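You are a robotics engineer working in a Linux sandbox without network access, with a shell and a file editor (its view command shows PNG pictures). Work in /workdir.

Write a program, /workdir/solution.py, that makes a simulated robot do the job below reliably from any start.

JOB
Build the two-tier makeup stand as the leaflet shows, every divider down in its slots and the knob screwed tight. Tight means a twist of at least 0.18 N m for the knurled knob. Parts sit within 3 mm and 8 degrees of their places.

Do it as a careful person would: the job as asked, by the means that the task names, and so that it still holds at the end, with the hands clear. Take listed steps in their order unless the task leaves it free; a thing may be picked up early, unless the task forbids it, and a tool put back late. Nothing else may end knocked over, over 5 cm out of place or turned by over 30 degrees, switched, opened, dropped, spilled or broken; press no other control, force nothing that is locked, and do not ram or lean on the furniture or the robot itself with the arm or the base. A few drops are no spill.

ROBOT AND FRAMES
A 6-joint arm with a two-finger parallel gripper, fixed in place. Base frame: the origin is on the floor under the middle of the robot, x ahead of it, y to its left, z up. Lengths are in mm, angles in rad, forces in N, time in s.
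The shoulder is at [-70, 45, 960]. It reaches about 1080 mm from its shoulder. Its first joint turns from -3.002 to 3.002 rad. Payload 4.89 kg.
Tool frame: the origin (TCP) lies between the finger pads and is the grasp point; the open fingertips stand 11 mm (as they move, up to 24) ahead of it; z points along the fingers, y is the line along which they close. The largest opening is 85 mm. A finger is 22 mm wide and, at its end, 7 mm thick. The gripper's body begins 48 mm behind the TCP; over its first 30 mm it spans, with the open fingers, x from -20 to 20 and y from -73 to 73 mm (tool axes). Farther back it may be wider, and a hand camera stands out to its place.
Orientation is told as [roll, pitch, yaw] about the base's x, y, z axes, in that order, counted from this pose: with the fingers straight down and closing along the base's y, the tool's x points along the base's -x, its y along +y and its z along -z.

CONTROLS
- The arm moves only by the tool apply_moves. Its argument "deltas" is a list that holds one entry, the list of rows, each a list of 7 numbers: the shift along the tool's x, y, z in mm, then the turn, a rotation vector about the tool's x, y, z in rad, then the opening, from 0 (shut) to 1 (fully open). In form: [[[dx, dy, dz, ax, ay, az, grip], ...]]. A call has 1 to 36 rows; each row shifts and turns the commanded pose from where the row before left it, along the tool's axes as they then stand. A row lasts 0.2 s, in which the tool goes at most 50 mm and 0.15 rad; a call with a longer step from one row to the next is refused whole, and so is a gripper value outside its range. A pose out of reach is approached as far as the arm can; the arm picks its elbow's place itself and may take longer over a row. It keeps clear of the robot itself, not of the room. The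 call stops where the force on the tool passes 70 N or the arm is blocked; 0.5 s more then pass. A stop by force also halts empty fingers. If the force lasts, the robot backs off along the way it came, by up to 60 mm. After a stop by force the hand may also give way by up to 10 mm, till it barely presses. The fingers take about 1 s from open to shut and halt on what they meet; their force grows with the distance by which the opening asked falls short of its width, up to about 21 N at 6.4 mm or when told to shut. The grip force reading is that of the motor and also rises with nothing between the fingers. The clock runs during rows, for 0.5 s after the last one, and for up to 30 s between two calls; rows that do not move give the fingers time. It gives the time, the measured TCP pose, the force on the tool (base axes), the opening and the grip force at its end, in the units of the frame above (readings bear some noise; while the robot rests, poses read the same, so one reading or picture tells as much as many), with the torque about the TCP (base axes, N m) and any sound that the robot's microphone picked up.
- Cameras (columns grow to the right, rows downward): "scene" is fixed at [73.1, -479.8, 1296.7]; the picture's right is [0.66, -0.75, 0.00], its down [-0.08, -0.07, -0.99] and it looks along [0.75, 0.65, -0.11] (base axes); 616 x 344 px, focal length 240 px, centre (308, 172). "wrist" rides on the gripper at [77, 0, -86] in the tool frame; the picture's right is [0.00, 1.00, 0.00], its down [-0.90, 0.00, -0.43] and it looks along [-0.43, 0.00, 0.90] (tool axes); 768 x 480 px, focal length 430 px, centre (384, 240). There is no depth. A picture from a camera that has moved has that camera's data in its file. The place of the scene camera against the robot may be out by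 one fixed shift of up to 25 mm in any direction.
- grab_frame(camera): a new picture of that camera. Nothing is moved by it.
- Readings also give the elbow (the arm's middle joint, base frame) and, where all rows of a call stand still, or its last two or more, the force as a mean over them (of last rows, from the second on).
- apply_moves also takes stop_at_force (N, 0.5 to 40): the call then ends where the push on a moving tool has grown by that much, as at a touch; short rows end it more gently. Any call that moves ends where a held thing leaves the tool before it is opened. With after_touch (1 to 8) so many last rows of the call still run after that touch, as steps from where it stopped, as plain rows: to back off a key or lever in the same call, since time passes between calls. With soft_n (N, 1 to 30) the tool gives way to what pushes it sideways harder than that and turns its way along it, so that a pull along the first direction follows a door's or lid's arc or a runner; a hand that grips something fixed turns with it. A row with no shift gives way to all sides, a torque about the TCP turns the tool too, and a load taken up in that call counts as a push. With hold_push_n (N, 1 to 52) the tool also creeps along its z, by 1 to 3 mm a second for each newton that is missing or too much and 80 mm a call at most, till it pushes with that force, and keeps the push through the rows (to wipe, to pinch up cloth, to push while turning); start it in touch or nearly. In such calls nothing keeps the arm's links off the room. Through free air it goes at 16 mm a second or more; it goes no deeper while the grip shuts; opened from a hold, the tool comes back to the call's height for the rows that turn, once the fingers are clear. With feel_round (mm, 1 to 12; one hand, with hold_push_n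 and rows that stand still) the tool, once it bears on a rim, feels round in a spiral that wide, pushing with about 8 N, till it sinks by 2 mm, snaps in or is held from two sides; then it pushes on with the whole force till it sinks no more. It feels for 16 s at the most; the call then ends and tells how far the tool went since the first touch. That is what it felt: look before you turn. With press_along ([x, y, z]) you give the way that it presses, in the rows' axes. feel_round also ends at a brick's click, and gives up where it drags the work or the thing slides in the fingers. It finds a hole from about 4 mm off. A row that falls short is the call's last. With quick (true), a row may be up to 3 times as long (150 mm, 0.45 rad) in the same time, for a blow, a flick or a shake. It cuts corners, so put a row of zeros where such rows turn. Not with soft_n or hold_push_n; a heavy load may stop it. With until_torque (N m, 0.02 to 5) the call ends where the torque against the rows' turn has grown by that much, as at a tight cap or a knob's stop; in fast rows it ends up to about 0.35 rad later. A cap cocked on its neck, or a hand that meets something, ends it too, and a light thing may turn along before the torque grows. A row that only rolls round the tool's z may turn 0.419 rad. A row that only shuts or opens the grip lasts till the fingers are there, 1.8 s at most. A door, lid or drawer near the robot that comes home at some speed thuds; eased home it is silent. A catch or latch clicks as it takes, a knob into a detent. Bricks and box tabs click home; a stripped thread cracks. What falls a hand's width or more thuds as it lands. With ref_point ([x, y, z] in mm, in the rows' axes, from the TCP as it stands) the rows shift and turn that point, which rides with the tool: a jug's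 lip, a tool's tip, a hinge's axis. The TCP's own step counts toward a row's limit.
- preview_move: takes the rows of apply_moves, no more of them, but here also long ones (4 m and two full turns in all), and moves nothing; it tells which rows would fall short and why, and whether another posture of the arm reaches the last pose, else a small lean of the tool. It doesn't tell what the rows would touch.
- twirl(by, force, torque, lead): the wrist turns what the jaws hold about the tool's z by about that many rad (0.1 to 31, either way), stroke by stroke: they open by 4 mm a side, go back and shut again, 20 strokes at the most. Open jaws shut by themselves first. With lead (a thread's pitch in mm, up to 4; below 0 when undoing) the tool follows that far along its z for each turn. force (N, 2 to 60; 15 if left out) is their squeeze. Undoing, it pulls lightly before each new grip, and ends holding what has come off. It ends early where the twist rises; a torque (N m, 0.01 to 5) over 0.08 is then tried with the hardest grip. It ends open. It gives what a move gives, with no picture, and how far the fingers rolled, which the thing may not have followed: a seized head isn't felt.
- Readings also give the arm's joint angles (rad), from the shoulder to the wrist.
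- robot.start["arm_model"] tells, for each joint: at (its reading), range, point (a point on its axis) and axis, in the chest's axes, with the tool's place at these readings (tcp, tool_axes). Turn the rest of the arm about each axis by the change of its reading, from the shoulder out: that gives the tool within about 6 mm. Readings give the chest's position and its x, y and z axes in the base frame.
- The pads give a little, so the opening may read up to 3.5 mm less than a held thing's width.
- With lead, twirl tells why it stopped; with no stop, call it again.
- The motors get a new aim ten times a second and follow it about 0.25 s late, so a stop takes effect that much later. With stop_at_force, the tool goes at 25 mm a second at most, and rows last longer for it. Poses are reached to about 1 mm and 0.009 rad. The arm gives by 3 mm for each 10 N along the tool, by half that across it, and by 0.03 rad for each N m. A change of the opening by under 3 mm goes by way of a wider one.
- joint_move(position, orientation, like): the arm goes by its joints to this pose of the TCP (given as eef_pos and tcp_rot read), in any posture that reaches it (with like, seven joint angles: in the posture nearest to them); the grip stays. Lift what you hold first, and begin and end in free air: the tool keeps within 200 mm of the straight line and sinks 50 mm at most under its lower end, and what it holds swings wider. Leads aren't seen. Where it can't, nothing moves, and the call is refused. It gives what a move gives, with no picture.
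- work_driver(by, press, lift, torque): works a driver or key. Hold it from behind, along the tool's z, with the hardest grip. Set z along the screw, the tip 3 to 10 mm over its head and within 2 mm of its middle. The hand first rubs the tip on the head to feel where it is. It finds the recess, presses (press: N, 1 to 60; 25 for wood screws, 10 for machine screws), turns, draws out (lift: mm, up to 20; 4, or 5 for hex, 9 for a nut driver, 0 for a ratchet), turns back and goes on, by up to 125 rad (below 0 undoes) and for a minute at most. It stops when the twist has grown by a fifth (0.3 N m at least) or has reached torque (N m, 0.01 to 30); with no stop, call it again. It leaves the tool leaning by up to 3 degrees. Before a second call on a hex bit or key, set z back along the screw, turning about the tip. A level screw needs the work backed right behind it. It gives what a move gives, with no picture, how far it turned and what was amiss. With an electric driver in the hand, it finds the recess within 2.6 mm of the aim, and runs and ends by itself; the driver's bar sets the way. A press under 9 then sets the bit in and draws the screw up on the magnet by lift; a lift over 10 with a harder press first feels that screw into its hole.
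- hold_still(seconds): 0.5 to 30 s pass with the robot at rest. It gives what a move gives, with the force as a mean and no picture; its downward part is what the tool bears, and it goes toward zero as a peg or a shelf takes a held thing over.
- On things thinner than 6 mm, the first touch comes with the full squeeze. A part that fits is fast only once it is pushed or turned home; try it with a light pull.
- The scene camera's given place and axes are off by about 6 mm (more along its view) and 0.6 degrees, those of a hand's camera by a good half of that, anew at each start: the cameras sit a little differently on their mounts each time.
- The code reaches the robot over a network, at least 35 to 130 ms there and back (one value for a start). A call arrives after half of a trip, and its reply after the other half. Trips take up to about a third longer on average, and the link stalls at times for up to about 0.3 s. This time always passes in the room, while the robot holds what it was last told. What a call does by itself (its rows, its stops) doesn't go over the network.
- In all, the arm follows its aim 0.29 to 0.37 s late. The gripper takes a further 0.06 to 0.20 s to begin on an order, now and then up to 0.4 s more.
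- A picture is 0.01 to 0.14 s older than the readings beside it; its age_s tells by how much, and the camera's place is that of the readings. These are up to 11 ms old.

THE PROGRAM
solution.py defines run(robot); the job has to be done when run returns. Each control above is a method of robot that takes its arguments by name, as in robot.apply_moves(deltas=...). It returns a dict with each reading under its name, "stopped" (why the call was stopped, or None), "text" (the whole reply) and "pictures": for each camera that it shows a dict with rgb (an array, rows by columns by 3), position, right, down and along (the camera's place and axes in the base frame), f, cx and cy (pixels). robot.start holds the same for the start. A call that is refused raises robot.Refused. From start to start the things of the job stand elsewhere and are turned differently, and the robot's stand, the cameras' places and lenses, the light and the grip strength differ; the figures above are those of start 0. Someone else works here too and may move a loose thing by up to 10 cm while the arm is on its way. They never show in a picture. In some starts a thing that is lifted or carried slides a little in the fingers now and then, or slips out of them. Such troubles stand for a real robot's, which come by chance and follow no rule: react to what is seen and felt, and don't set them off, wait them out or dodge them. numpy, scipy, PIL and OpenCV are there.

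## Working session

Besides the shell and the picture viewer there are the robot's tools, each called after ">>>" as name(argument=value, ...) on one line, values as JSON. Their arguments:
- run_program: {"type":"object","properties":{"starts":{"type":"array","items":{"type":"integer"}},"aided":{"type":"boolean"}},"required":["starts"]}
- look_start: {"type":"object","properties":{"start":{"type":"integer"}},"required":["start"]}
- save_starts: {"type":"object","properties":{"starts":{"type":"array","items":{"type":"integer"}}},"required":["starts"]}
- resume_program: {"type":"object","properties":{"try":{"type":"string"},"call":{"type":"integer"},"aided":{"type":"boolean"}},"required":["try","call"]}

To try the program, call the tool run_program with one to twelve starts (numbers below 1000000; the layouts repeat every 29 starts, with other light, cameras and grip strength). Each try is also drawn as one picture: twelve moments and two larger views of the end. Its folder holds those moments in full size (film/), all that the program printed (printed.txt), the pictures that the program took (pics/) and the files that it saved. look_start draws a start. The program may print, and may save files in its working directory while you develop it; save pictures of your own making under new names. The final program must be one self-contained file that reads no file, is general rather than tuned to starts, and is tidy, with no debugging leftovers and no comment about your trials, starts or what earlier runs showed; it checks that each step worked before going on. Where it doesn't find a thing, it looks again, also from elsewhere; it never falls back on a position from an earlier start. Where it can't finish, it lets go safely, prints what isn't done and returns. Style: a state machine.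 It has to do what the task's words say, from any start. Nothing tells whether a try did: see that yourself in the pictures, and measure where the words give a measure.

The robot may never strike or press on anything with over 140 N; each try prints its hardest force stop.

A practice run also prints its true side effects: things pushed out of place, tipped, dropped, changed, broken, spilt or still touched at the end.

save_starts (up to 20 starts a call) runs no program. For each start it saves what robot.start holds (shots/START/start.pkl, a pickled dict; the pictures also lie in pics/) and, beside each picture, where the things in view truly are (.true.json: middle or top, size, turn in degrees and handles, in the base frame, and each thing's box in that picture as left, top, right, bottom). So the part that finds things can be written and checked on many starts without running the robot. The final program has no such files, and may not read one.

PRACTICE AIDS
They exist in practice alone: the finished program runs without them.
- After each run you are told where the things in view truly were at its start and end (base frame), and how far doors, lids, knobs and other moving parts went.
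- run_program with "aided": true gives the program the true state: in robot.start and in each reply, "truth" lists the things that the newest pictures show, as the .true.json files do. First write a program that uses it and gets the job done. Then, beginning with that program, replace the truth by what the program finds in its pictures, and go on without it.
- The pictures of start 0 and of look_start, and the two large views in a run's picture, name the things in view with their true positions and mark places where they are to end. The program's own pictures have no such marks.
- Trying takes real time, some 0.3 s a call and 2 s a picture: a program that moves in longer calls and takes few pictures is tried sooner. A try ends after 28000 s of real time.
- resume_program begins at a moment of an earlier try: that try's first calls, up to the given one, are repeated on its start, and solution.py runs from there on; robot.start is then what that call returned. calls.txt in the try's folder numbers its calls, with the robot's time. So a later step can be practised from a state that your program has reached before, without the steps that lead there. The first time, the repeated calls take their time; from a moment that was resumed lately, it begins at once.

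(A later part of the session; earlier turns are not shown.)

```bash
cd /workdir && wc -l src/*.py && cat src/f_job.py
```

```text
   95 src/a_geometry.py
  202 src/b_arm.py
  138 src/c_parts.py
  347 src/d_vision.py
  447 src/e_scene.py
  491 src/f_job.py
   88 src/z_dev.py
   33 src/zz_chaos.py
   39 src/zz_test.py
 1880 total


# ----------------------------------------------------------------------- job

# The camera's distance from the shoulder, its height, and by how much of a step its bearings are offset.
SURVEY_RINGS = ((540, 1210, 0.0), (700, 1160, 0.5), (440, 1160, 0.5), (740, 1130, 0.0))
SURVEY_STEP = 0.35
CALIBRATION_VIEWS = ((1.6, 460, 190), (1.7, 235, 0), (0, 460, -190), (-1.6, 460, 190), (-1.7, 235, 0), (0, 235, 0))
NUDGES = (0.0, 0.0, 0.6, -0.6, 1.2, -1.2, 0.0, 1.8, -1.8)   # sideways, from try to try
LEAD_IN = 1.5           # a divider enters the hub's slot this far out from its place
PITCH = 1.25            # of the knob's thread
TIGHT = 0.28            # N m
MOST_VISITS = 12        # to one state for one part


class Stuck(Exception):
    """The job can't go on; the text says why."""


class Job:
    """The state machine: each state is a method that gives the next state."""

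    def __init__(self, robot):
        self.robot = robot
        self.arm = Arm(robot)
        self.scene = Scene()
        self.planner = Planner(self.arm, self.scene)
        self.mount = np.eye(4)      # how the camera sits, against where it is said to be
        self.visits = Counter()
        self.bearings = []          # in which to look for the table at first
        self.pose = None            # where the next part stands
        self.astray = False         # whether it has left its first place
        self.width = 0.0            # across which it is held
        self.grip = None            # the tool's pose in its frame, as planned
        self.held = None            # its pose in the tool's frame, while it is held
        self.rest = None            # the tool's pose for setting it down on the table
        self.slot = 0               # which of the four slots a divider goes into
        self.angle = 0.0            # the part's turn on its seat
        self.drop = 0.0             # how far over its seat it is let go
        self.misses = 0             # how often it has failed to go in

    def run(self):
        state = self.survey
        try:
            while state:
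                self.visits[state] += 1
                if self.visits[state] > MOST_VISITS:
                    raise Stuck(f'the step "{state.__name__}" keeps failing')
                state = state()
        except (Stuck, self.robot.Refused) as reason:
            self.give_up(reason)

    @property
    def kind(self):
        return LEAFLET[len(self.scene.fitted)]

    # Looking.

    def look(self):
        """Takes a picture, which also tells exactly where the tool is."""
        view = View(self.robot.grab_frame(camera='wrist')['pictures']['wrist'], self.mount, self.arm.opening)
        self.arm.correct(view.tool)
        return view

    def look_from(self, pose):
        self.arm.grip = FULL_OPENING
        self.arm.travel(pose, FREE_HEIGHT)
        view = self.look()
        self.scene.note_table(view)
        return view

    def look_at_stand(self, heading=0.0, distance=235.0):
        top = self.scene.tray().seat + 45
        return self.look_from(self.arm.viewpoint(self.scene.base[:3, 3] * [1, 1, 0] + top * UP, distance, heading))

    def sweep(self, rings):
        """Yields views of the whole table, ring by ring round the robot."""
        arm = self.arm

        def over_table(stops):
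            cells = CELLS[largest_patch(self.scene.table)].T
            bearings = np.r_[self.bearings, arm.bearing(cells)[np.abs(gap(cells, arm.shoulder) - 750) < 250]]
            return [stop for stop in stops if bearings.min() + 0.1 < stop < bearings.max() - 0.1]

        for radius, z, offset in rings:
            left = list(SURVEY_STEP * (np.arange(-7, 8) + offset))
            while stops := over_table(left):
                stop = min(stops, key=lambda stop: abs(stop - arm.bearing(arm.aim[:3, 3])))
                left.remove(stop)
                yield self.look_from(arm.viewpoint(arm.around(stop, radius, z), 0, lean=-0.18))

    # States: finding things.

    def survey(self):
        """Looks over the table for the base and all parts."""
        scene = self.scene
        scene.seen.pop(BASE, None)
        self.bearings += [self.arm.bearing(self.arm.aim[:3, 3]) + side for side in (-0.5, 0.5)]
        for ring in SURVEY_RINGS:
            for view in self.sweep([ring]):
                scene.note(view, [BASE] + scene.loose(), view.fingers)
            if len(scene.seen) > len(scene.loose()):
                break
        if BASE not in scene.seen:
            raise Stuck('the base is nowhere to be seen')
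        return self.calibrate_camera

    def calibrate_camera(self):
        """Measures the camera's mount, and the base, from views all round the base."""
        place = self.scene.seen[BASE][1][0][:3, 3]
        views, bases = [], []
        for heading, distance, aside in CALIBRATION_VIEWS:
            view = self.look_from(self.arm.viewpoint(place + 40 * UP, distance, heading, aside=aside))
            found = self.scene.sightings(view, BASE, view.fingers)
            if not found:
                return self.survey
            self.scene.seen[BASE] = max(found, key=first)
            rough = self.scene.seen[BASE][1][0]
            views.append(view)
            bases.append(view.fit(BASE, rough, (8, 8, 8, 0.02, 0.02, 0), view.fingers, (12, 6, 3), marks=False)[0])
            if gap(rough[:3, 3], place) > 25:
                return self.calibrate_camera
            place = rough[:3, 3]
        mount, base, rim_share = calibrate(views, bases)
        base, share = view.measure(BASE, base, view.fingers)
        if min(rim_share, share) < 0.7:
            return self.calibrate_camera
        self.mount, self.scene.base = mount, base
        return self.locate

    def locate(self):
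        """Finds the next part: where it was last seen, else anywhere on the table."""
        if self.astray or self.visits[self.locate] > 4:
            return self.search
        if self.kind in self.scene.seen and self.look_closely():
            return self.choose_grip
        for view in self.sweep(SURVEY_RINGS):
            self.scene.note(view, self.scene.loose(), view.fingers)
            if self.kind in self.scene.seen and self.look_closely():
                return self.choose_grip
        return self.search

    def look_closely(self):
        """Measures the next part from near by, following it if it has been moved; tells whether it is there."""
        kind, scene, arm = self.kind, self.scene, self.arm
        poses = scene.seen.pop(kind)[1]
        for heading, distance in ((0, 280), (0, 280), (1.5, 330), (-1.5, 330)):
            middle = np.mean([pose[:3, 3] for pose in poses], 0)
            if kind in DIVIDERS:
                heading += wrap(yaw_of(poses[0]) + QUARTER / 2 - arm.bearing(middle), QUARTER)
            view = self.look_from(arm.viewpoint(middle + kind.height / 2 * UP, distance, heading))
            scene.note(view, scene.loose(), view.fingers)
            if kind not in scene.seen:
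                continue
            score, poses = scene.seen.pop(kind)
            fits = [view.measure(kind, pose, view.fingers | scene.stand_cover(view)) for pose in poses]
            stayed = gap(np.mean([pose[:3, 3] for pose in poses], 0), middle) < 30
            if stayed and min(share for _, share in fits) > 0.4:
                poses = [pose for pose, _ in fits]
                scene.seen[kind] = score, min(poses, poses[::-1], key=lambda row: gap(row[0][:3, 3], arm.shoulder))
                return True
        return False

    def search(self):
        """Finds a part that is astray, however it lies: first where it was last, then anywhere on the table."""
        kind, scene, arm = self.kind, self.scene, self.arm
        self.astray = True
        scene.take(kind)
        last = np.r_[(scene.base if self.pose is None else self.pose)[:2, 3], TABLE]
        nearby = (self.look_from(arm.viewpoint(last, 400, heading)) for heading in (0, 1.6, -1.6))
        tried = []
        for view in itertools.chain(nearby, self.sweep(SURVEY_RINGS)):
            scene.track(view, view.fingers)
            for place in sorted(scene.stray_places(view, kind), key=lambda place: gap(place, last)):
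                if len(tried) < MOST_VISITS and all(gap(place, other) > 40 for other in tried):
                    tried.append(place)
                    views = [self.look_from(arm.viewpoint(place + 20 * UP, 270, heading, 0.1))
                             for heading in (-1.9, 0, 1.9)]
                    pose = scene.measure_stray(views, kind, place)
                    if pose is not None:
                        return self.found(pose, views[1])
        raise Stuck(f'no {kind.name} is to be seen')

    def found(self, pose, view):
        """Records a stray part's pose, and gives the state that takes it."""
        kind, scene = self.kind, self.scene
        in_rack = kind in DIVIDERS and pose[2, 3] > RACK_FLOOR - 1.5 and abs(pose[2, 0]) < 0.03
        standing = pose[2, 2] > (0.985 if in_rack else 0.9999) and pose[2, 3] < RACK_FLOOR + 1
        self.pose = view.measure(kind, pose, view.fingers)[0] if standing and kind.period == QUARTER else pose
        scene.seen[kind] = 1.0, [self.pose] + scene.seen.get(kind, (0.0, []))[1]
        return self.choose_grip if standing else self.retrieve

    # States: taking a part.

    def choose_grip(self):
        """Plans a grip by which the part can be fitted."""
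        self.pose, self.grip, self.slot = self.planner.choose(self.kind)
        self.width = self.kind.grip.width
        return self.retrieve if self.grip is None else self.grasp

    def grasp(self):
        """Goes down round the part, shuts the fingers, and measures how it sits in them."""
        kind, arm = self.kind, self.arm
        hover = kind.height - kind.grip.low + 15
        arm.grip = kind.grip.opening
        arm.travel(shifted(self.pose @ self.grip, hover * UP), FREE_HEIGHT)
        if self.centre(hover) and arm.sink(hover - 3) and self.centre(0):
            arm.open(0)
            if self.holds():
                self.measure_hold()
                return self.lift
            arm.open(kind.grip.opening)
        arm.rise(hover, step=8.0)
        return self.locate

    def centre(self, height):
        """Measures the part and moves to a height over the grip on it; tells whether it is still there."""
        kind, view = self.kind, self.look()
        doubt = 0.5 if kind in DIVIDERS else 2, 2, 0, 0, 0, 0.03 * bool(kind.period)
        pose, share = view.fit(kind, self.pose, doubt, view.fingers, (10, 4, 2))
        if share > 0.35:
            self.pose = pose
            self.arm.line(shifted(pose @ self.grip, height * UP), step=2.0)
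        return share > 0.35

    def holds(self):
        return -3.5 < self.arm.opening - self.width < 3

    def measure_hold(self):
        """Measures the part in the shut fingers, which have drawn it to their middle."""
        kind, view = self.kind, self.look()
        across = view.tool[:3, 1] * [1, 1, 0]
        pose = shifted(self.pose, across * (across @ (view.tool - self.pose)[:3, 3]))
        if kind in DIVIDERS:
            pose = spun(pose, wrap(np.arctan2(across[1], across[0]) + QUARTER - yaw_of(pose), np.pi))
        else:
            fitted, share = view.fit(kind, pose, (1, 1, 0, 0, 0, 0.02 * bool(kind.period)), view.fingers)
            pose = fitted if share > 0.35 else pose
        self.pose, self.held = pose, inverse(view.tool) @ pose

    def lift(self):
        """Lifts the part clear of its neighbours."""
        self.arm.rise(lift_off(self.kind), step=8.0)
        self.scene.take(self.kind)
        self.misses = 0
        return self.carry if self.holds() else self.dropped

    def carry(self):
        """Brings the part over its seat."""
        kind, arm = self.kind, self.arm
        obstacles = self.scene.obstacles()
        placing = self.planner.placing(kind, self.held, self.slot, obstacles)
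        if placing is None:
            self.rest = self.planner.resting_place(kind, self.held, self.width, np.eye(3), obstacles)
            return self.set_down
        self.angle, self.drop = placing
        goal = self.over_seat(CARRYING_HEIGHT)
        if kind is TIER:
            return self.find_stand
        arm.travel(goal, goal[2, 3])
        return self.align

    def retrieve(self):
        """Takes up a part that has fallen over, or can't be fitted from where it stands, to set it down better."""
        kind, arm = self.kind, self.arm
        plan = self.planner.retrieval(kind, self.pose)
        if plan is None:
            raise Stuck(f'the hand can\'t get at the {kind.name}')
        self.width, self.grip, self.rest = plan
        tool, hover = self.pose @ self.grip, np.ptp(kind.heights(self.pose)) + 12
        arm.grip = spread(self.width, PINCH_MARGIN)
        arm.travel(shifted(tool, hover * UP), FREE_HEIGHT)
        view = self.look()
        if view.fit(kind, self.pose, (1, 1, 1, 0, 0, 0), view.fingers, (3, 2), marks=False)[1] < 0.25:
            return self.search
        arm.line(shifted(tool, hover * UP), step=2.0)
        arm.sink(hover - 7, step=2.0)
        self.steer(shifted(tool, 7 * UP), np.zeros(3), tool[:3, :2], (1.0, 0.5))
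        if not arm.sink(7, step=1.0):
            arm.ease()
        arm.open(0)
        if not self.holds():
            arm.open(spread(self.width, PINCH_MARGIN))
            arm.rise(hover, step=6.0)
            return self.search
        self.held = inverse(self.look().tool) @ self.pose
        self.scene.take(kind)
        if not self.comes_free(hover):
            self.let_go()
            raise Stuck(f'the {kind.name} is stuck')
        return self.set_down

    def set_down(self):
        """Sets the held part down on the table."""
        kind, arm = self.kind, self.arm
        if self.rest is None:
            raise Stuck(f'there is no place to set the {kind.name} down')
        above = shifted(self.rest, 60 * UP)
        if self.holds():
            arm.travel(above, CARRYING_HEIGHT + kind.radius + 40)
        if not self.holds():
            return self.dropped
        self.look()
        arm.line(above, step=2.0)
        self.lay_down(60)
        return self.search

    def lay_down(self, depth):
        """Lowers the held part onto what is about this far under it, and lets go."""
        if self.arm.sink(depth - 12):
            self.arm.sink(20, step=1.5)
        self.pose = self.arm.aim @ self.held
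        self.let_go()

    def let_go(self):
        self.arm.ease()
        self.arm.open(spread(self.width))
        self.arm.rise(30, step=6.0)
        self.held = None

    def dropped(self):
        """Starts anew on a part that has left the fingers. Over the stand, it may have fallen into place."""
        self.pose, self.held = self.arm.aim @ self.held, None
        seat = self.scene.base @ self.scene.seat(self.kind, self.slot)
        return self.inspect if gap(self.pose[:3, 3], seat[:3, 3]) < 10 else self.search

    # States: fitting a part.

    def over_seat(self, height):
        """The tool's pose that puts the held part over its seat, with its underside at this height."""
        seat = self.scene.base @ self.scene.seat(self.kind, self.slot)
        nudge = NUDGES[self.misses % len(NUDGES)]
        if self.kind in DIVIDERS:
            seat = seat @ frame((LEAD_IN, nudge, 0))
        else:
            seat = seat @ upright(nudge * direction(self.misses), 0.03 * nudge)
        return shifted(spun(seat, self.angle), (height - self.kind.seat) * UP) @ inverse(self.held)

    def hidden_by_hand(self, view):
        """The pixels that the fingers and the held part cover, even if it has slid down."""
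        body = apply(view.tool @ self.held, self.kind.body)
        return view.fingers | view.cover([np.r_[body, body - 8 * UP]], 4)

    def find_stand(self):
        """Measures the stand from beside it, where the held part doesn't hide it."""
        arm, scene = self.arm, self.scene
        goal = self.over_seat(CARRYING_HEIGHT)
        inward = goal[:3, 1] * np.sign(goal[:3, 1] @ (arm.shoulder - goal[:3, 3]))
        for aside, up in ((200, 50), (-200, 120), (0, 120), (280, 170), (-280, 170)):
            arm.travel(arm.within_reach(shifted(goal, aside * inward + up * UP)), goal[2, 3])
            if not self.holds():
                return self.dropped
            last, view = scene.base, self.look()
            if scene.track(view, self.hidden_by_hand(view)):
                if gap(last[:3, 3], scene.base[:3, 3]) > 3:
                    return self.carry
                goal = self.over_seat(CARRYING_HEIGHT)
                arm.travel(goal, goal[2, 3])
                return self.align
        raise Stuck('the stand is no longer to be seen')

    def align(self):
        """Steers the part to just over the post or the hub's slot."""
        kind, arm, scene = self.kind, self.arm, self.scene
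        if not self.holds():
            return self.dropped
        last, view = scene.base, self.look()
        if kind is not TIER and not scene.track(view, self.hidden_by_hand(view)):
            return self.find_stand
        if gap(last[:3, 3], scene.base[:3, 3]) > 3:
            return self.carry
        arm.line(self.over_seat(CARRYING_HEIGHT), step=4.0)
        arm.sink(CARRYING_HEIGHT - entry(kind) - 10, step=5.0)
        goal, seat = self.over_seat(entry(kind) + 10), scene.base @ scene.seat(kind, self.slot)
        thin = kind in DIVIDERS
        entering = (goal @ self.held)[:3, 3] - thin * kind.radius * seat[:3, 0]
        self.steer(goal, apply(inverse(goal), entering), seat[:3, :2], (0.9, 0.35) if thin else 0.6)
        return self.insert

    def steer(self, goal, point, axes, tolerance):
        """Shifts the tool level till a point of its frame is where it would be at the goal, along two axes."""
        for _ in range(3):
            error = (apply(goal, point) - apply(self.look().tool, point)) * [1, 1, 0]
            if np.all(np.abs(error @ axes) < tolerance):
                break
            self.arm.line(shifted(self.arm.aim, error))

    def underside(self):
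        return (self.arm.aim @ self.held)[2, 3]

    def sink_to(self, height, step=4.0):
        return self.arm.sink(self.underside() - height, step)

    def insert(self):
        """Lowers the part onto its seat; if it catches on the way, lifts it for another try."""
        kind, arm = self.kind, self.arm
        if kind in DIVIDERS:
            outward = (self.scene.base @ self.scene.seat(kind, self.slot))[:3, 0]
            if self.sink_to(entry(kind) + 3, 1.0) and arm.feel(7.5):
                arm.line(shifted(arm.aim, -LEAD_IN * outward))
                if self.sink_to(kind.seat + 22):
                    self.sink_to(kind.seat + (self.drop or -5), 1.5)
        elif self.sink_to(max(POST_TOP - 10, kind.seat + 3), 1.5) and self.sink_to(kind.seat + self.drop + 12):
            self.sink_to(kind.seat + (self.drop or -5), 1.5)
        if not self.holds():
            return self.dropped
        slide = kind.grip.high - kind.grip.low + 2      # the part may have slid down this far in the fingers
        if kind in DIVIDERS:
            slide = min(slide, 7 + 4 * self.misses)     # but it may also stand on the tray's ribs
        if self.underside() < (STUD_TOP - 1 if kind is KNOB else kind.seat + self.drop) + slide:
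            return self.start_thread if kind is KNOB else self.release
        return self.withdraw

    def withdraw(self):
        """Lifts the part for another try, unless it has become fast on the stand."""
        self.misses += 1
        if self.comes_free(CARRYING_HEIGHT - self.underside()):
            return self.carry
        return self.tighten if self.kind is KNOB else self.release

    def comes_free(self, height):
        """Lifts the held part without pulling hard; tells whether it isn't fast."""
        arm, goal = self.arm, shifted(self.arm.aim, height * UP)
        if not arm.line(goal, step=4.0, guard=TOUCH) and self.holds():
            if arm.tug():
                return False
            arm.line(goal, step=4.0)
        return True

    def release(self):
        self.let_go()
        return self.inspect

    def start_thread(self):
        """Turns the knob without letting go, and tries with a light pull whether its thread has taken."""
        arm = self.arm
        start, axis = arm.aim, (arm.aim @ self.held)[:3, 3]
        angles = np.arange(0.1, WRIST_RANGE - 0.5 - arm.posture(start)[1], 0.12)
        arm.follow([shifted(turned(start, -angle * UP, axis), -angle * PITCH / 2 / np.pi * UP) for angle in angles],
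                   rest=3)
        arm.ease()
        return self.tighten if arm.tug() else self.withdraw

    def tighten(self):
        """Screws the knob down, until it has twice in a row resisted with the full torque."""
        arm, stops = self.arm, 0
        self.held = None
        for _ in range(8):
            reason = arm.twirl(by=15, force=15, torque=TIGHT, lead=PITCH)
            stops = stops + 1 if 'torque asked for' in reason else 0
            if stops == 2 or 'nothing' in reason:
                break
        arm.open(KNOB.grip.opening)
        arm.rise(40, step=6.0)
        if stops < 2:
            raise Stuck('the knob doesn\'t get tight')
        return self.inspect

    def inspect(self):
        """Checks in a picture that the part is on its seat, and goes on to the next."""
        kind, scene = self.kind, self.scene
        self.pose, views = scene.base @ scene.seat(kind, self.slot), []
        for heading, distance in ((0, 235), (1.2, 235), (-1.2, 235), (0, 400), (0, 235)):
            if kind in DIVIDERS:
                heading += wrap(yaw_of(self.pose) + QUARTER - self.arm.bearing(self.pose[:3, 3]), np.pi)
            last, view = scene.base, self.look_at_stand(heading, distance)
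            views.append(view)
            if scene.confirm(views, kind, self.slot):
                self.visits.clear()
                self.astray, self.pose = False, None
                return self.locate if scene.loose() else self.finish
            if gap(last[:3, 3], scene.base[:3, 3]) > 2:
                views = []
        return self.search

    def finish(self):
        print('The stand is built and its knob is tight.')

    def give_up(self, reason):
        """Puts back what is in the hand, and says what isn't done."""
        if self.held is not None and self.holds():
            tool = self.pose @ inverse(self.held)
            self.arm.travel(shifted(tool, lift_off(self.kind) * UP), CARRYING_HEIGHT + self.kind.radius + 40)
            self.lay_down(lift_off(self.kind))
        self.arm.rise(max(FREE_HEIGHT - self.arm.aim[2, 3], 0.0))
        left = ', '.join(f'{self.scene.left(kind)} x {kind.name}' for kind in self.scene.loose())
        print(f'Stopped: {reason}. Not fitted: {left}. The knob is not tight.')


def run(robot):
    Job(robot).run()
```

```bash
cd /workdir && cat src/e_scene.py
```

```text
# --------------------------------------------------------------------- scene

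CELL = 8.0
CELLS = np.dstack(np.meshgrid(*[CELL * np.arange(-160, 160)] * 2, TABLE, indexing='ij'))    # a map at table height
LEAFLET_FROM, LEAFLET_SLOPE = 830.0, 2.0    # the leaflet leans back, at least this far from the robot
ROBOT_FOOT = cylinder(250, 0, TABLE)        # it is as grey as the table


def cells_at(points):
    """The indices of the map's cells under these points."""
    cells = np.clip(np.rint((points - CELLS[0, 0]) / CELL), 0, len(CELLS) - 1).astype(int)
    return cells[..., 0], cells[..., 1]


def columns(solid):
    """Points that fill the space under a solid's top, down to the table."""
    top = solid[solid[:, 2] > solid[:, 2].max() - 3.5]
    hull = top[cv2.convexHull(np.float32(top[:, :2]), returnPoints=False)[:, 0]]
    outline = edge(np.r_[hull, hull[:1]], 3.0)[:, 0] * [1, 1, 0]
    return np.concatenate([outline + z * UP for z in np.arange(solid[:, 2].max(), TABLE, -6.0)])


class Scene:
    """What is known of the things on the table."""

    def __init__(self):
        self.base = None        # the exact pose of the stand's base
        self.fitted = []        # (kind, pose in the base's frame) for each part on the stand
        self.seen = {}          # kind: (score, poses) of the loose parts, as last seen
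        self.racks = {}         # kind of divider: the pose of its rack
        self.table = np.zeros(CELLS.shape[:2], bool)    # the cells in which the bare table has been seen

    def left(self, kind):
        """How many parts of this kind are still to be fitted."""
        return LEAFLET.count(kind) - sum(other is kind for other, _ in self.fitted)

    def loose(self):
        """The kinds of which parts are still to be fitted."""
        return list(dict.fromkeys(LEAFLET[len(self.fitted):]))

    def place_of(self, kind):
        """A fitted part's pose in the base's frame."""
        return next((place for other, place in self.fitted if other is kind), np.eye(4))

    def tray(self):
        """The stand's uppermost tray, by whose rim the stand is measured."""
        return BASE if self.left(TIER) else TIER

    def stand(self, above=-1.0):
        """The stand's convex solids in the base's frame, but for those that end under a height."""
        solids = [BASE.body, POST] + [apply(place, kind.body) for kind, place in self.fitted]
        return [solid for solid in solids if solid[:, 2].max() > above]

    def stand_cover(self, view, above=-1.0):
        return view.cover([apply(self.base, solid) for solid in self.stand(above)], 2)

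    def things(self, but=()):
        """(colour, convex solid) for all that is known to stand on the table, but for loose parts at these poses."""
        colours = ['white', 'white'] + [kind.colour for kind, _ in self.fitted]
        things = [(colour, apply(self.base, solid)) for colour, solid in zip(colours, self.stand())]
        things += [('brass', apply(pose, RACKS[kind])) for kind, pose in self.racks.items()]
        return things + [(kind.colour, apply(pose, kind.body)) for kind, (_, poses) in self.seen.items()
                         for pose in poses if kind is not BASE and not any(pose is other for other in but)]

    def obstacles(self, but=()):
        """Points on the things that the hand has to keep clear of."""
        return np.concatenate([columns(solid) for _, solid in self.things(but)])

    def note_table(self, view):
        other = ~grown(~grown(~view.masks['table'], 10), 8) | view.cover([ROBOT_FOOT])
        self.table |= view.shows(view.project(CELLS.reshape(-1, 3)), other).reshape(self.table.shape)

    def table_top(self):
        """The cells of the table, bare or not, as far as it has been seen and the leaflet doesn't hide it."""
        return ~largest_patch(~largest_patch(self.table))

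    def leaflet_heights(self):
        """How high the leaflet may stand over each cell: it rises from where it begins to hide the table."""
        hidden = ~self.table_top() & (np.hypot(CELLS[..., 0], CELLS[..., 1]) > LEAFLET_FROM)
        return LEAFLET_SLOPE * CELL * np.maximum(depth_in(hidden) - 1, 0)

    def leaflet(self):
        """Points on the leaflet's face."""
        heights = self.leaflet_heights()
        return (CELLS + heights[..., None] * UP)[(heights > 0) & (heights < 280)]

    def beyond_table(self, view):
        """The pixels that show the leaflet or the room."""
        return grown(~self.table_top(), 1)[cells_at(view.on_level(np.dstack(np.indices(view.size)[::-1]), TABLE))]

    def sightings(self, view, kind, hidden):
        """Where a view may show the stand, a loose part or a row of dividers on the table: (score, poses) for each."""
        colours, solids, row, z, yaws, least = [kind.colour], [kind.body], [np.eye(4)], TABLE, [0.0], 0.7
        if kind is BASE:
            colours += ['brass', 'teal', 'pink'] if self.fitted else []
            solids = [solid for solid in self.stand() if np.hypot(*solid.mean(0)[:2]) < 10]
            least = 0.6 if self.base is None else 0.45
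        elif self.base is not None:
            hidden = hidden | self.stand_cover(view)
        if kind in DIVIDERS:
            row = [frame((0, (i - (self.left(kind) - 1) / 2) * RACK_PITCH, 0)) for i in range(self.left(kind))]
            solids = [apply(place, kind.body) for place in row]
            z, yaws, least = RACK_FLOOR, np.arange(0, np.pi, 0.15 if len(row) > 1 else 0.08), 0.45
        outline = cv2.convexHull(np.float32(CELLS[largest_patch(self.table)][:, :2]))
        return [(score, [pose @ place for place in row])
                for score, pose in view.sightings(colours, solids, z, yaws, hidden)
                if score > least and outline is not None and cv2.pointPolygonTest(outline, pose[:2, 3], True) > -10]

    def note(self, view, kinds, hidden):
        """Records what a view shows of these kinds. Each patch of it goes to the kind that matches best."""
        found = [(score, kind, poses) for kind in kinds for score, poses in self.sightings(view, kind, hidden)]
        taken = []
        for score, kind, poses in sorted(found, key=first, reverse=True):
            pixel = view.project(apply(poses[0], kind.height / 2 * UP))
            if any(other is kind or other.colour == kind.colour and gap(pixel, spot) < 30 for other, spot in taken):
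                continue
            taken.append((kind, pixel))
            if score > self.seen.get(kind, (0.0,))[0] - 0.05:
                self.seen[kind] = score, poses
                if kind in DIVIDERS:
                    self.note_rack(kind, poses)

    def note_rack(self, kind, poses):
        """Records a rack's pose. Its dividers fill one end of it."""
        options = [poses[0] @ frame((0, 1.5 * RACK_PITCH, 0)), poses[-1] @ frame((0, -1.5 * RACK_PITCH, 0))]
        last = self.racks.get(kind, options[0])
        self.racks[kind] = min(options, key=lambda pose: gap(pose[:3, 3], last[:3, 3]))

    def track(self, view, hidden):
        """Measures the stand anew, also if it has been moved; tells whether the view shows it."""
        tray, last = self.tray(), self.base
        place = self.place_of(tray)
        top = place[2, 3] + tray.height + 1

        def refit(base):
            self.base = base
            pose, share = view.fit(tray, base @ place, (1.5, 1.5, 0, 0, 0, 0.01), hidden | self.stand_cover(view, top))
            self.base = pose @ inverse(place) if share > 0.65 else last
            return share > 0.65

        def rough(sighting):
            return view.measure(tray, spun(sighting, yaw_of(last)) @ place, hidden)[0] @ inverse(place)

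        return refit(last) or any(refit(rough(poses[0])) for _, poses in self.sightings(view, BASE, hidden))

    def take(self, kind):
        """Forgets where the next part of this kind was."""
        score, poses = self.seen.pop(kind, (0.0, []))
        if poses and self.left(kind) > 1:
            self.seen[kind] = score, poses[1 - self.left(kind):]

    def stray_evidence(self, view, kind):
        """How much each pixel speaks for showing a part of this kind that is none of the known things."""
        things = self.things()
        known = view.cover([solid for colour, solid in things if colour == kind.colour], 5)
        bare = view.masks['table'] & ~view.cover([solid for _, solid in things])
        return np.float32(np.select([known | view.fingers | self.beyond_table(view),
                                     closed(view.masks[kind.colour], 7), bare], [0, 1, -1], -0.3))

    def stray_places(self, view, kind):
        """Where a view shows patches that may be a stray part of this kind."""
        patches = grown(depth_in(self.stray_evidence(view, kind) > 0) > 1.5, 1)
        _, _, stats, pixels = cv2.connectedComponentsWithStats(np.uint8(patches))
        places = view.on_level(pixels[1:], TABLE + 20)
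        areas = stats[1:, cv2.CC_STAT_AREA] * (np.linalg.norm(places - view.camera[:3, 3], axis=1) / view.focal) ** 2
        return list(places[(areas > 150) & (areas < 40000) & (np.hypot(*places.T[:2]) < 1150)])

    def alternatives(self, kind, pose):
        """Poses near this one that a part's silhouettes may not tell from it."""
        middle = apply(pose, kind.middle)
        if kind in DIVIDERS:
            slots = [self.racks[kind] @ frame((0, k * RACK_PITCH, 0)) for k in np.arange(-1.5, 2) if kind in self.racks]
            return [start for slot in slots if gap(slot[:3, 3], middle) < RACK_PITCH for start in leaning(slot)]
        tilts = [(0, 0), (np.pi, 0)] + [(QUARTER, yaw) for yaw in np.arange(0, 6.2, 0.26) if kind is KNOB]
        return [kind.resting(np.r_[middle[:2], kind.heights(pose).min()], axes)
                for axes in Rotation.from_euler('xz', tilts).as_matrix()]

    def measure_stray(self, views, kind, place):
        """The pose of a part of this kind that lies anyhow near a place, or None."""
        evidence = [self.stray_evidence(view, kind) for view in views]
        sights = [(view, grown(layer == 0, 1) | (layer < 0) & (layer > -1) & ~grown(layer > 0, 4))
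                  for view, layer in zip(views, evidence)]
        rough = fit_silhouettes(views, evidence, kind, place)
        fits = [fit_resting(sights, kind, pose) for pose in [rough] + self.alternatives(kind, rough)]
        for merit, pose in sorted(fits, key=first, reverse=True):
            body = apply(pose, kind.body)
            votes = np.concatenate([layer[view.cover([body])] for view, layer in zip(views, evidence)])
            shown = votes.sum() > 0.5 * max(np.abs(votes).sum(), 0.3 * len(votes))
            if merit > 0.35 and shown and self.table_top()[cells_at(apply(pose, kind.middle))]:
                return pose
        return None

    def confirm(self, views, kind, slot):
        """Records a part as fitted if the views, the last of them new, show it on its seat; tells whether they do."""
        fitted = self.fitted
        self.fitted = fitted + [(kind, self.seat(kind, slot))]
        shown = self.track(views[-1], views[-1].fingers)
        self.fitted = fitted
        if not shown:
            return False
        seat = self.base @ self.seat(kind, slot)
        if kind in DIVIDERS:
            sights = [(view, view.fingers | self.stand_cover(view, kind.seat - TABLE + 20)) for view in views]
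            doubt = 1.5, 0.5, 3, 0, 0.04, 0.01
        else:
            sights = [(view, view.fingers) for view in views]
            doubt = 0.3, 0.3, 3, 0, 0, 0.03 * bool(kind.period)
        pose, share = fit_edges(sights, kind, seat, doubt)
        if share < 0.4 or np.abs(kind.heights(pose) - kind.heights(seat)).max() > 2.5:
            return False
        self.fitted = fitted + [(kind, inverse(self.base) @ upright(np.r_[pose[:2, 3], kind.seat], yaw_of(pose)))]
        return True

    def free_slots(self, kind):
        filled = [round(np.arctan2(place[1, 3], place[0, 3]) / QUARTER) % 4
                  for other, place in self.fitted if other is kind]
        return [slot for slot in range(4) if slot not in filled]

    def seat(self, kind, slot):
        """Where a part belongs, in the base's frame. A divider's x axis points away from the post."""
        if kind not in DIVIDERS:
            return frame((kind.seat - TABLE) * UP)
        hub, tray = DIVIDERS[kind]
        inner = apply(self.place_of(hub), 15 * direction(slot * QUARTER))
        outer = apply(self.place_of(tray), (tray.radius - 7) * direction(slot * QUARTER))
        yaw = np.arctan2(outer[1] - inner[1], outer[0] - inner[0])
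        middle = inner * [1, 1, 0] + (SLOT_END - 15 + kind.radius) * direction(yaw)
        return upright(middle + (kind.seat - TABLE) * UP, yaw)


# ------------------------------------------------------------------ planning

CARRYING_HEIGHT = STUD_TOP + 20     # of a held part's underside
FREE_HEIGHT = STUD_TOP + 50         # of the TCP with an empty hand
MOST_DROP = {TALL_HUB: 40, TALL_DIVIDER: 8}     # how far they may slide home where the hand can't follow
PINCH_MARGIN = 8.0      # by which the fingers are wider than a fallen part on their way to it
LEANS = sorted(np.arange(-8, 9) / 10, key=lambda lean: abs(lean) + lean / 4)


def hand_blocks(opening):
    """The boxes that hold the hand and its camera: least and greatest x, y (to either side) and z."""
    y, z = opening / 2, fingertip(opening)
    return np.array([[(-11, y, z - 38), (11, y + 8, z)],
                     [(-8, y, z - 38), (8, y + 15, z - 8)],
                     [(-20, y, -90), (20, y + 32, z - 37)],
                     [(-20, 0, -90), (20, 73, -48)],
                     [(-45, 0, -260), (45, 50, -78)],
                     [(20, 0, -130), (100, 25, -68)]])


def spread(width, margin=12.0):
    """The opening with which the fingers just come free of a part."""
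    return min(width + margin, FULL_OPENING)


def lowest_fingertip(tool, width):
    return apply(tool, box((-11, 11), (-width / 2 - 7, width / 2 + 7), (fingertip(width),)))[:, 2].min()


def lowest_of_body(tool):
    return min(apply(tool, box(*block.T))[:, 2].min() for block in hand_blocks(0)[-2:])


def grip_pose(kind, angle, lean):
    """The tool's pose in the frame of the part that it holds."""
    grip, axes = kind.grip, attitude(kind.grip.angle + angle, lean)
    thin = grip.high - grip.low < 12
    aside = np.clip(30 * lean, -6, 6) * thin        # the pads then bear with their lower corner
    middle = (grip.low + grip.high) / 2
    to_tip = (middle - grip.low - (11 - abs(aside)) * abs(np.sin(lean))) / np.cos(lean)
    return frame(middle * UP + axes @ [-aside, 0, to_tip - fingertip(grip.width)], axes)


def pinches(kind, pose, floor, share):
    """The ways to shut the fingers on a part that lies anyhow, with the fingertips over a floor.

    They hold it at this share of the way from its waist to the top of its sides. Each way is the width,
    the tool's pose in the part's frame, and the line along which the fingers close, in that frame.
    """
    waist = 15 * UP if kind in (TIER, KNOB) else kind.middle
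    lines = [direction(angle) for angle in np.arange(0, 3.1, QUARTER if kind in DIVIDERS else np.pi / 8)]
    for line in lines + [UP] * (kind is not TIER):
        width = TIER.grip.width if kind is TIER else np.ptp(kind.body @ line)
        sides = kind.body[np.abs((kind.body - kind.middle) @ line) > width / 2 - 0.5] - waist
        sides -= np.outer(sides @ line, line)
        heights = sides @ pose[2, :3]
        place = apply(pose, waist + share * sides[heights > heights.max() - 3].mean(0))
        for sign, lean in itertools.product((1, -1), np.arange(-8, 9) / 8):
            across = sign * pose[:3, :3] @ line
            if abs(across[2]) < 0.35:
                down = unit(across * across[2] - UP)
                axes = np.c_[np.cross(across, down), across, down] @ turn([0, lean, 0])
                tool = frame(place - (fingertip(width) - 9 + 4 * share) * axes[:, 2], axes)
                tool = shifted(tool, max(floor - lowest_fingertip(tool, width), 0) * UP)
                if apply(inverse(tool) @ pose, kind.body)[:, 2].min() > -45 or kind is TIER and abs(lean) < 0.4:
                    yield width, inverse(pose) @ tool, line


def lift_off(kind):
    """How far a part is lifted straight up to be clear of its neighbours."""
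    return kind.height + 10 if kind in DIVIDERS else 35.0


def entry(kind):
    """The height at which a part's underside meets the stand."""
    return DIVIDERS[kind][0].seat + DIVIDERS[kind][0].height if kind in DIVIDERS else STUD_TOP


class Planner:
    """Chooses among the ways to hold a part, by the arm's reach and the room for the hand."""

    def __init__(self, arm, scene):
        self.arm, self.scene = arm, scene

    def clearance(self, tool, openings, obstacles):
        """How far the hand and wrist stay from the obstacles and, but for the fingers, from the table."""
        blocks = np.concatenate([hand_blocks(opening) for opening in openings])
        points = apply(inverse(tool), obstacles)
        points[:, 1] = np.abs(points[:, 1])
        points = points[(points[:, 1] < 90) & (np.abs(points[:, 0]) < 120)][:, None]
        outside = np.maximum(np.maximum(blocks[:, 0] - points, points - blocks[:, 1]), 0)
        joints = self.arm.wrist_joints(tool)
        wrist = min(np.linalg.norm(obstacles - joints[:, None], axis=2).min(), joints[:, 2].min() - TABLE)
        hand = min(np.linalg.norm(outside, axis=2).min(initial=20.0), lowest_of_body(tool) - TABLE - 5)
        return min(hand, wrist - WRIST_RADIUS)

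    def reaches(self, tool, lift):
        return self.arm.reaches(tool) and self.arm.reaches(shifted(tool, lift * UP))

    def grips(self, kind, pose, obstacles):
        """The ways to take a part, the least leaning first: (cost, the tool's pose in its frame)."""
        for lean in LEANS:
            options = []
            for angle in kind.turns():
                grip = grip_pose(kind, angle, lean)
                tool = pose @ grip
                if self.reaches(tool, lift_off(kind)):
                    room = self.clearance(tool, (kind.grip.width, kind.grip.opening), obstacles)
                    if room > 2.5:
                        cost = abs(lean) + lean / 4 + 0.01 * abs(self.arm.posture(tool)[1]) + 0.2 / room
                        options.append((cost, grip))
            yield from sorted(options, key=first)

    def placing(self, kind, held, slot, obstacles):
        """The best turn of a held part on the stand and how far over its seat it is let go, or None."""
        if kind is KNOB and abs(heading_lean_roll(inverse(held))[1]) > 0.05:
            return None
        options = []
        for angle in kind.turns():
            tool = self.scene.base @ spun(self.scene.seat(kind, slot), angle) @ inverse(held)
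            if not self.reaches(tool, CARRYING_HEIGHT - kind.seat):
                continue
            openings = kind.grip.width, spread(kind.grip.width)
            drop = next((drop for drop in range(0, MOST_DROP.get(kind, 0) + 1, 2)
                         if self.clearance(shifted(tool, drop * UP), openings, obstacles) > 1.5), None)
            if drop is not None:
                twist = self.arm.posture(tool)[1]
                options.append((abs(twist + 2.4 if kind is KNOB else twist) + drop / 4, angle, drop))
        return min(options)[1:] if options else None

    def best_grip(self, kind, pose, slot, obstacles):
        """The cheapest grip by which the part at this pose can also be fitted: (cost, grip), or (inf, None)."""
        for cost, grip in self.grips(kind, pose, obstacles):
            if self.placing(kind, inverse(grip), slot, obstacles):
                return cost, grip
        return np.inf, None

    def choose(self, kind):
        """Which loose part of this kind to take, by what grip and for which slot: (pose, grip, slot)."""
        poses = self.scene.seen[kind][1]
        slots = self.scene.free_slots(kind) if kind in DIVIDERS else [0]
        table = []
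        for index, pose in enumerate(poses):
            obstacles = self.scene.obstacles(but=poses[:index + 1])
            table.append([self.best_grip(kind, pose, slot, obstacles) for slot in slots])
        order = min(itertools.permutations(range(len(slots))),
                    key=lambda order: sum(min(row[i][0], 9.0) * (1.1 - n / 30)
                                          for n, (row, i) in enumerate(zip(table, order))))
        return poses[0], table[0][order[0]][1], slots[order[0]]

    def free_places(self, kind, obstacles):
        """A choice of places on the bare table with room round a part, at an easy distance; the best first."""
        margins = CELL * depth_in(self.scene.table_top())[::3, ::3] - kind.radius
        places, margins = CELLS[::3, ::3][margins > 60], margins[margins > 60]
        rooms = cKDTree(obstacles[:, :2]).query(places[:, :2])[0] - kind.radius
        ways = gap(places.T, self.scene.base[:3, 3])
        costs = np.maximum(gap(places.T, self.arm.shoulder), 660) / 3 + ways / 12
        costs -= np.minimum(rooms, 70) + np.minimum(margins, 110) / 2
        fit = (rooms > 15) & (ways > BASE.radius)
        return places[fit][np.argsort(costs[fit])][:40:4]

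    def resting_place(self, kind, held, width, axes, obstacles):
        """The tool's pose for setting a held part down in a free place, with its axes turned so, or None."""
        tool = kind.resting(np.zeros(3), axes) @ inverse(held)
        fall = max(-lowest_fingertip(tool, width), 0)
        tool = shifted(tool, fall * UP)
        if fall > (12 if kind.disorder(axes[2]) > 1.1 else 0.5) or lowest_of_body(tool) < 10:
            return None
        for place in self.free_places(kind, obstacles):
            tools = [upright(place, yaw) @ tool for yaw in np.arange(16) * np.pi / 8]
            rooms = [(min(self.clearance(option, (spread(width),), obstacles), 15), option) for option in tools
                     if self.reaches(option, 60)]
            costs = [(abs(self.arm.posture(option)[1]) - room, option) for room, option in rooms if room > 5]
            if costs:
                return min(costs, key=first)[1]
        return None

    def free_pinches(self, kind, pose, obstacles):
        """The pinches for which the hand has room: (cost, width, the tool's pose in the part's frame, line)."""
        lowest, way = kind.heights(pose).min(), gap(obstacles.T, apply(pose, kind.middle))
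        near, support = way < 450, (way < kind.radius + 45) & (obstacles[:, 2] < lowest + 1.5)
        if kind is TIER:
            depths = [(lowest + 5, 0.0, near)]
        else:
            depths = [(lowest + 0.3, share, near & ~support) for share in (0.0, 0.45, 0.9)]
            if lowest > TABLE + 3 and gap(pose[:3, 3], self.scene.base[:3, 3]) > BASE.radius + kind.radius:
                depths.insert(0, (TABLE + 0.3, 0.0, near))      # the fingertips may reach past what it lies on
        for rank, (floor, share, counted) in enumerate(depths):
            for width, grip, line in pinches(kind, pose, floor, share):
                tool = pose @ grip
                if self.reaches(tool, 60):
                    room = self.clearance(tool, (width, spread(width, PINCH_MARGIN)), obstacles[counted])
                    if room > 1:
                        yield rank + 2 / room + 0.02 * abs(self.arm.posture(tool)[1]), width, grip, line

    def retrieval(self, kind, pose):
        """How to take a part that can't be fitted from where it lies, and set it down as upright as may be.

        Gives the width, the tool's pose in the part's frame and the tool's pose for setting it down, or None.
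        """
        obstacles = np.r_[self.scene.obstacles(but=[pose]), self.scene.leaflet()]
        options = []
        for cost, width, grip, line in self.free_pinches(kind, pose, obstacles):
            other = direction(0) if line is UP else UP
            as_it_lies = unit(pose[2, :3] - line * (line @ pose[2, :3]))
            for up in (other, -other, np.cross(line, other), np.cross(other, line), as_it_lies):
                leans = np.arccos(np.clip([-pose[2, :3] @ grip[:3, 2], -up @ grip[:3, 2]], -1, 1))
                if leans[1] < 1.05:
                    axes = np.array([line, np.cross(up, line), up])
                    options.append((cost + 10 * kind.disorder(up) + leans.max(), width, grip, axes))
        for _, width, grip, axes in sorted(options, key=first):
            rest = self.resting_place(kind, inverse(grip), width, axes, obstacles)
            if rest is not None:
                return width, grip, rest
        return None
```

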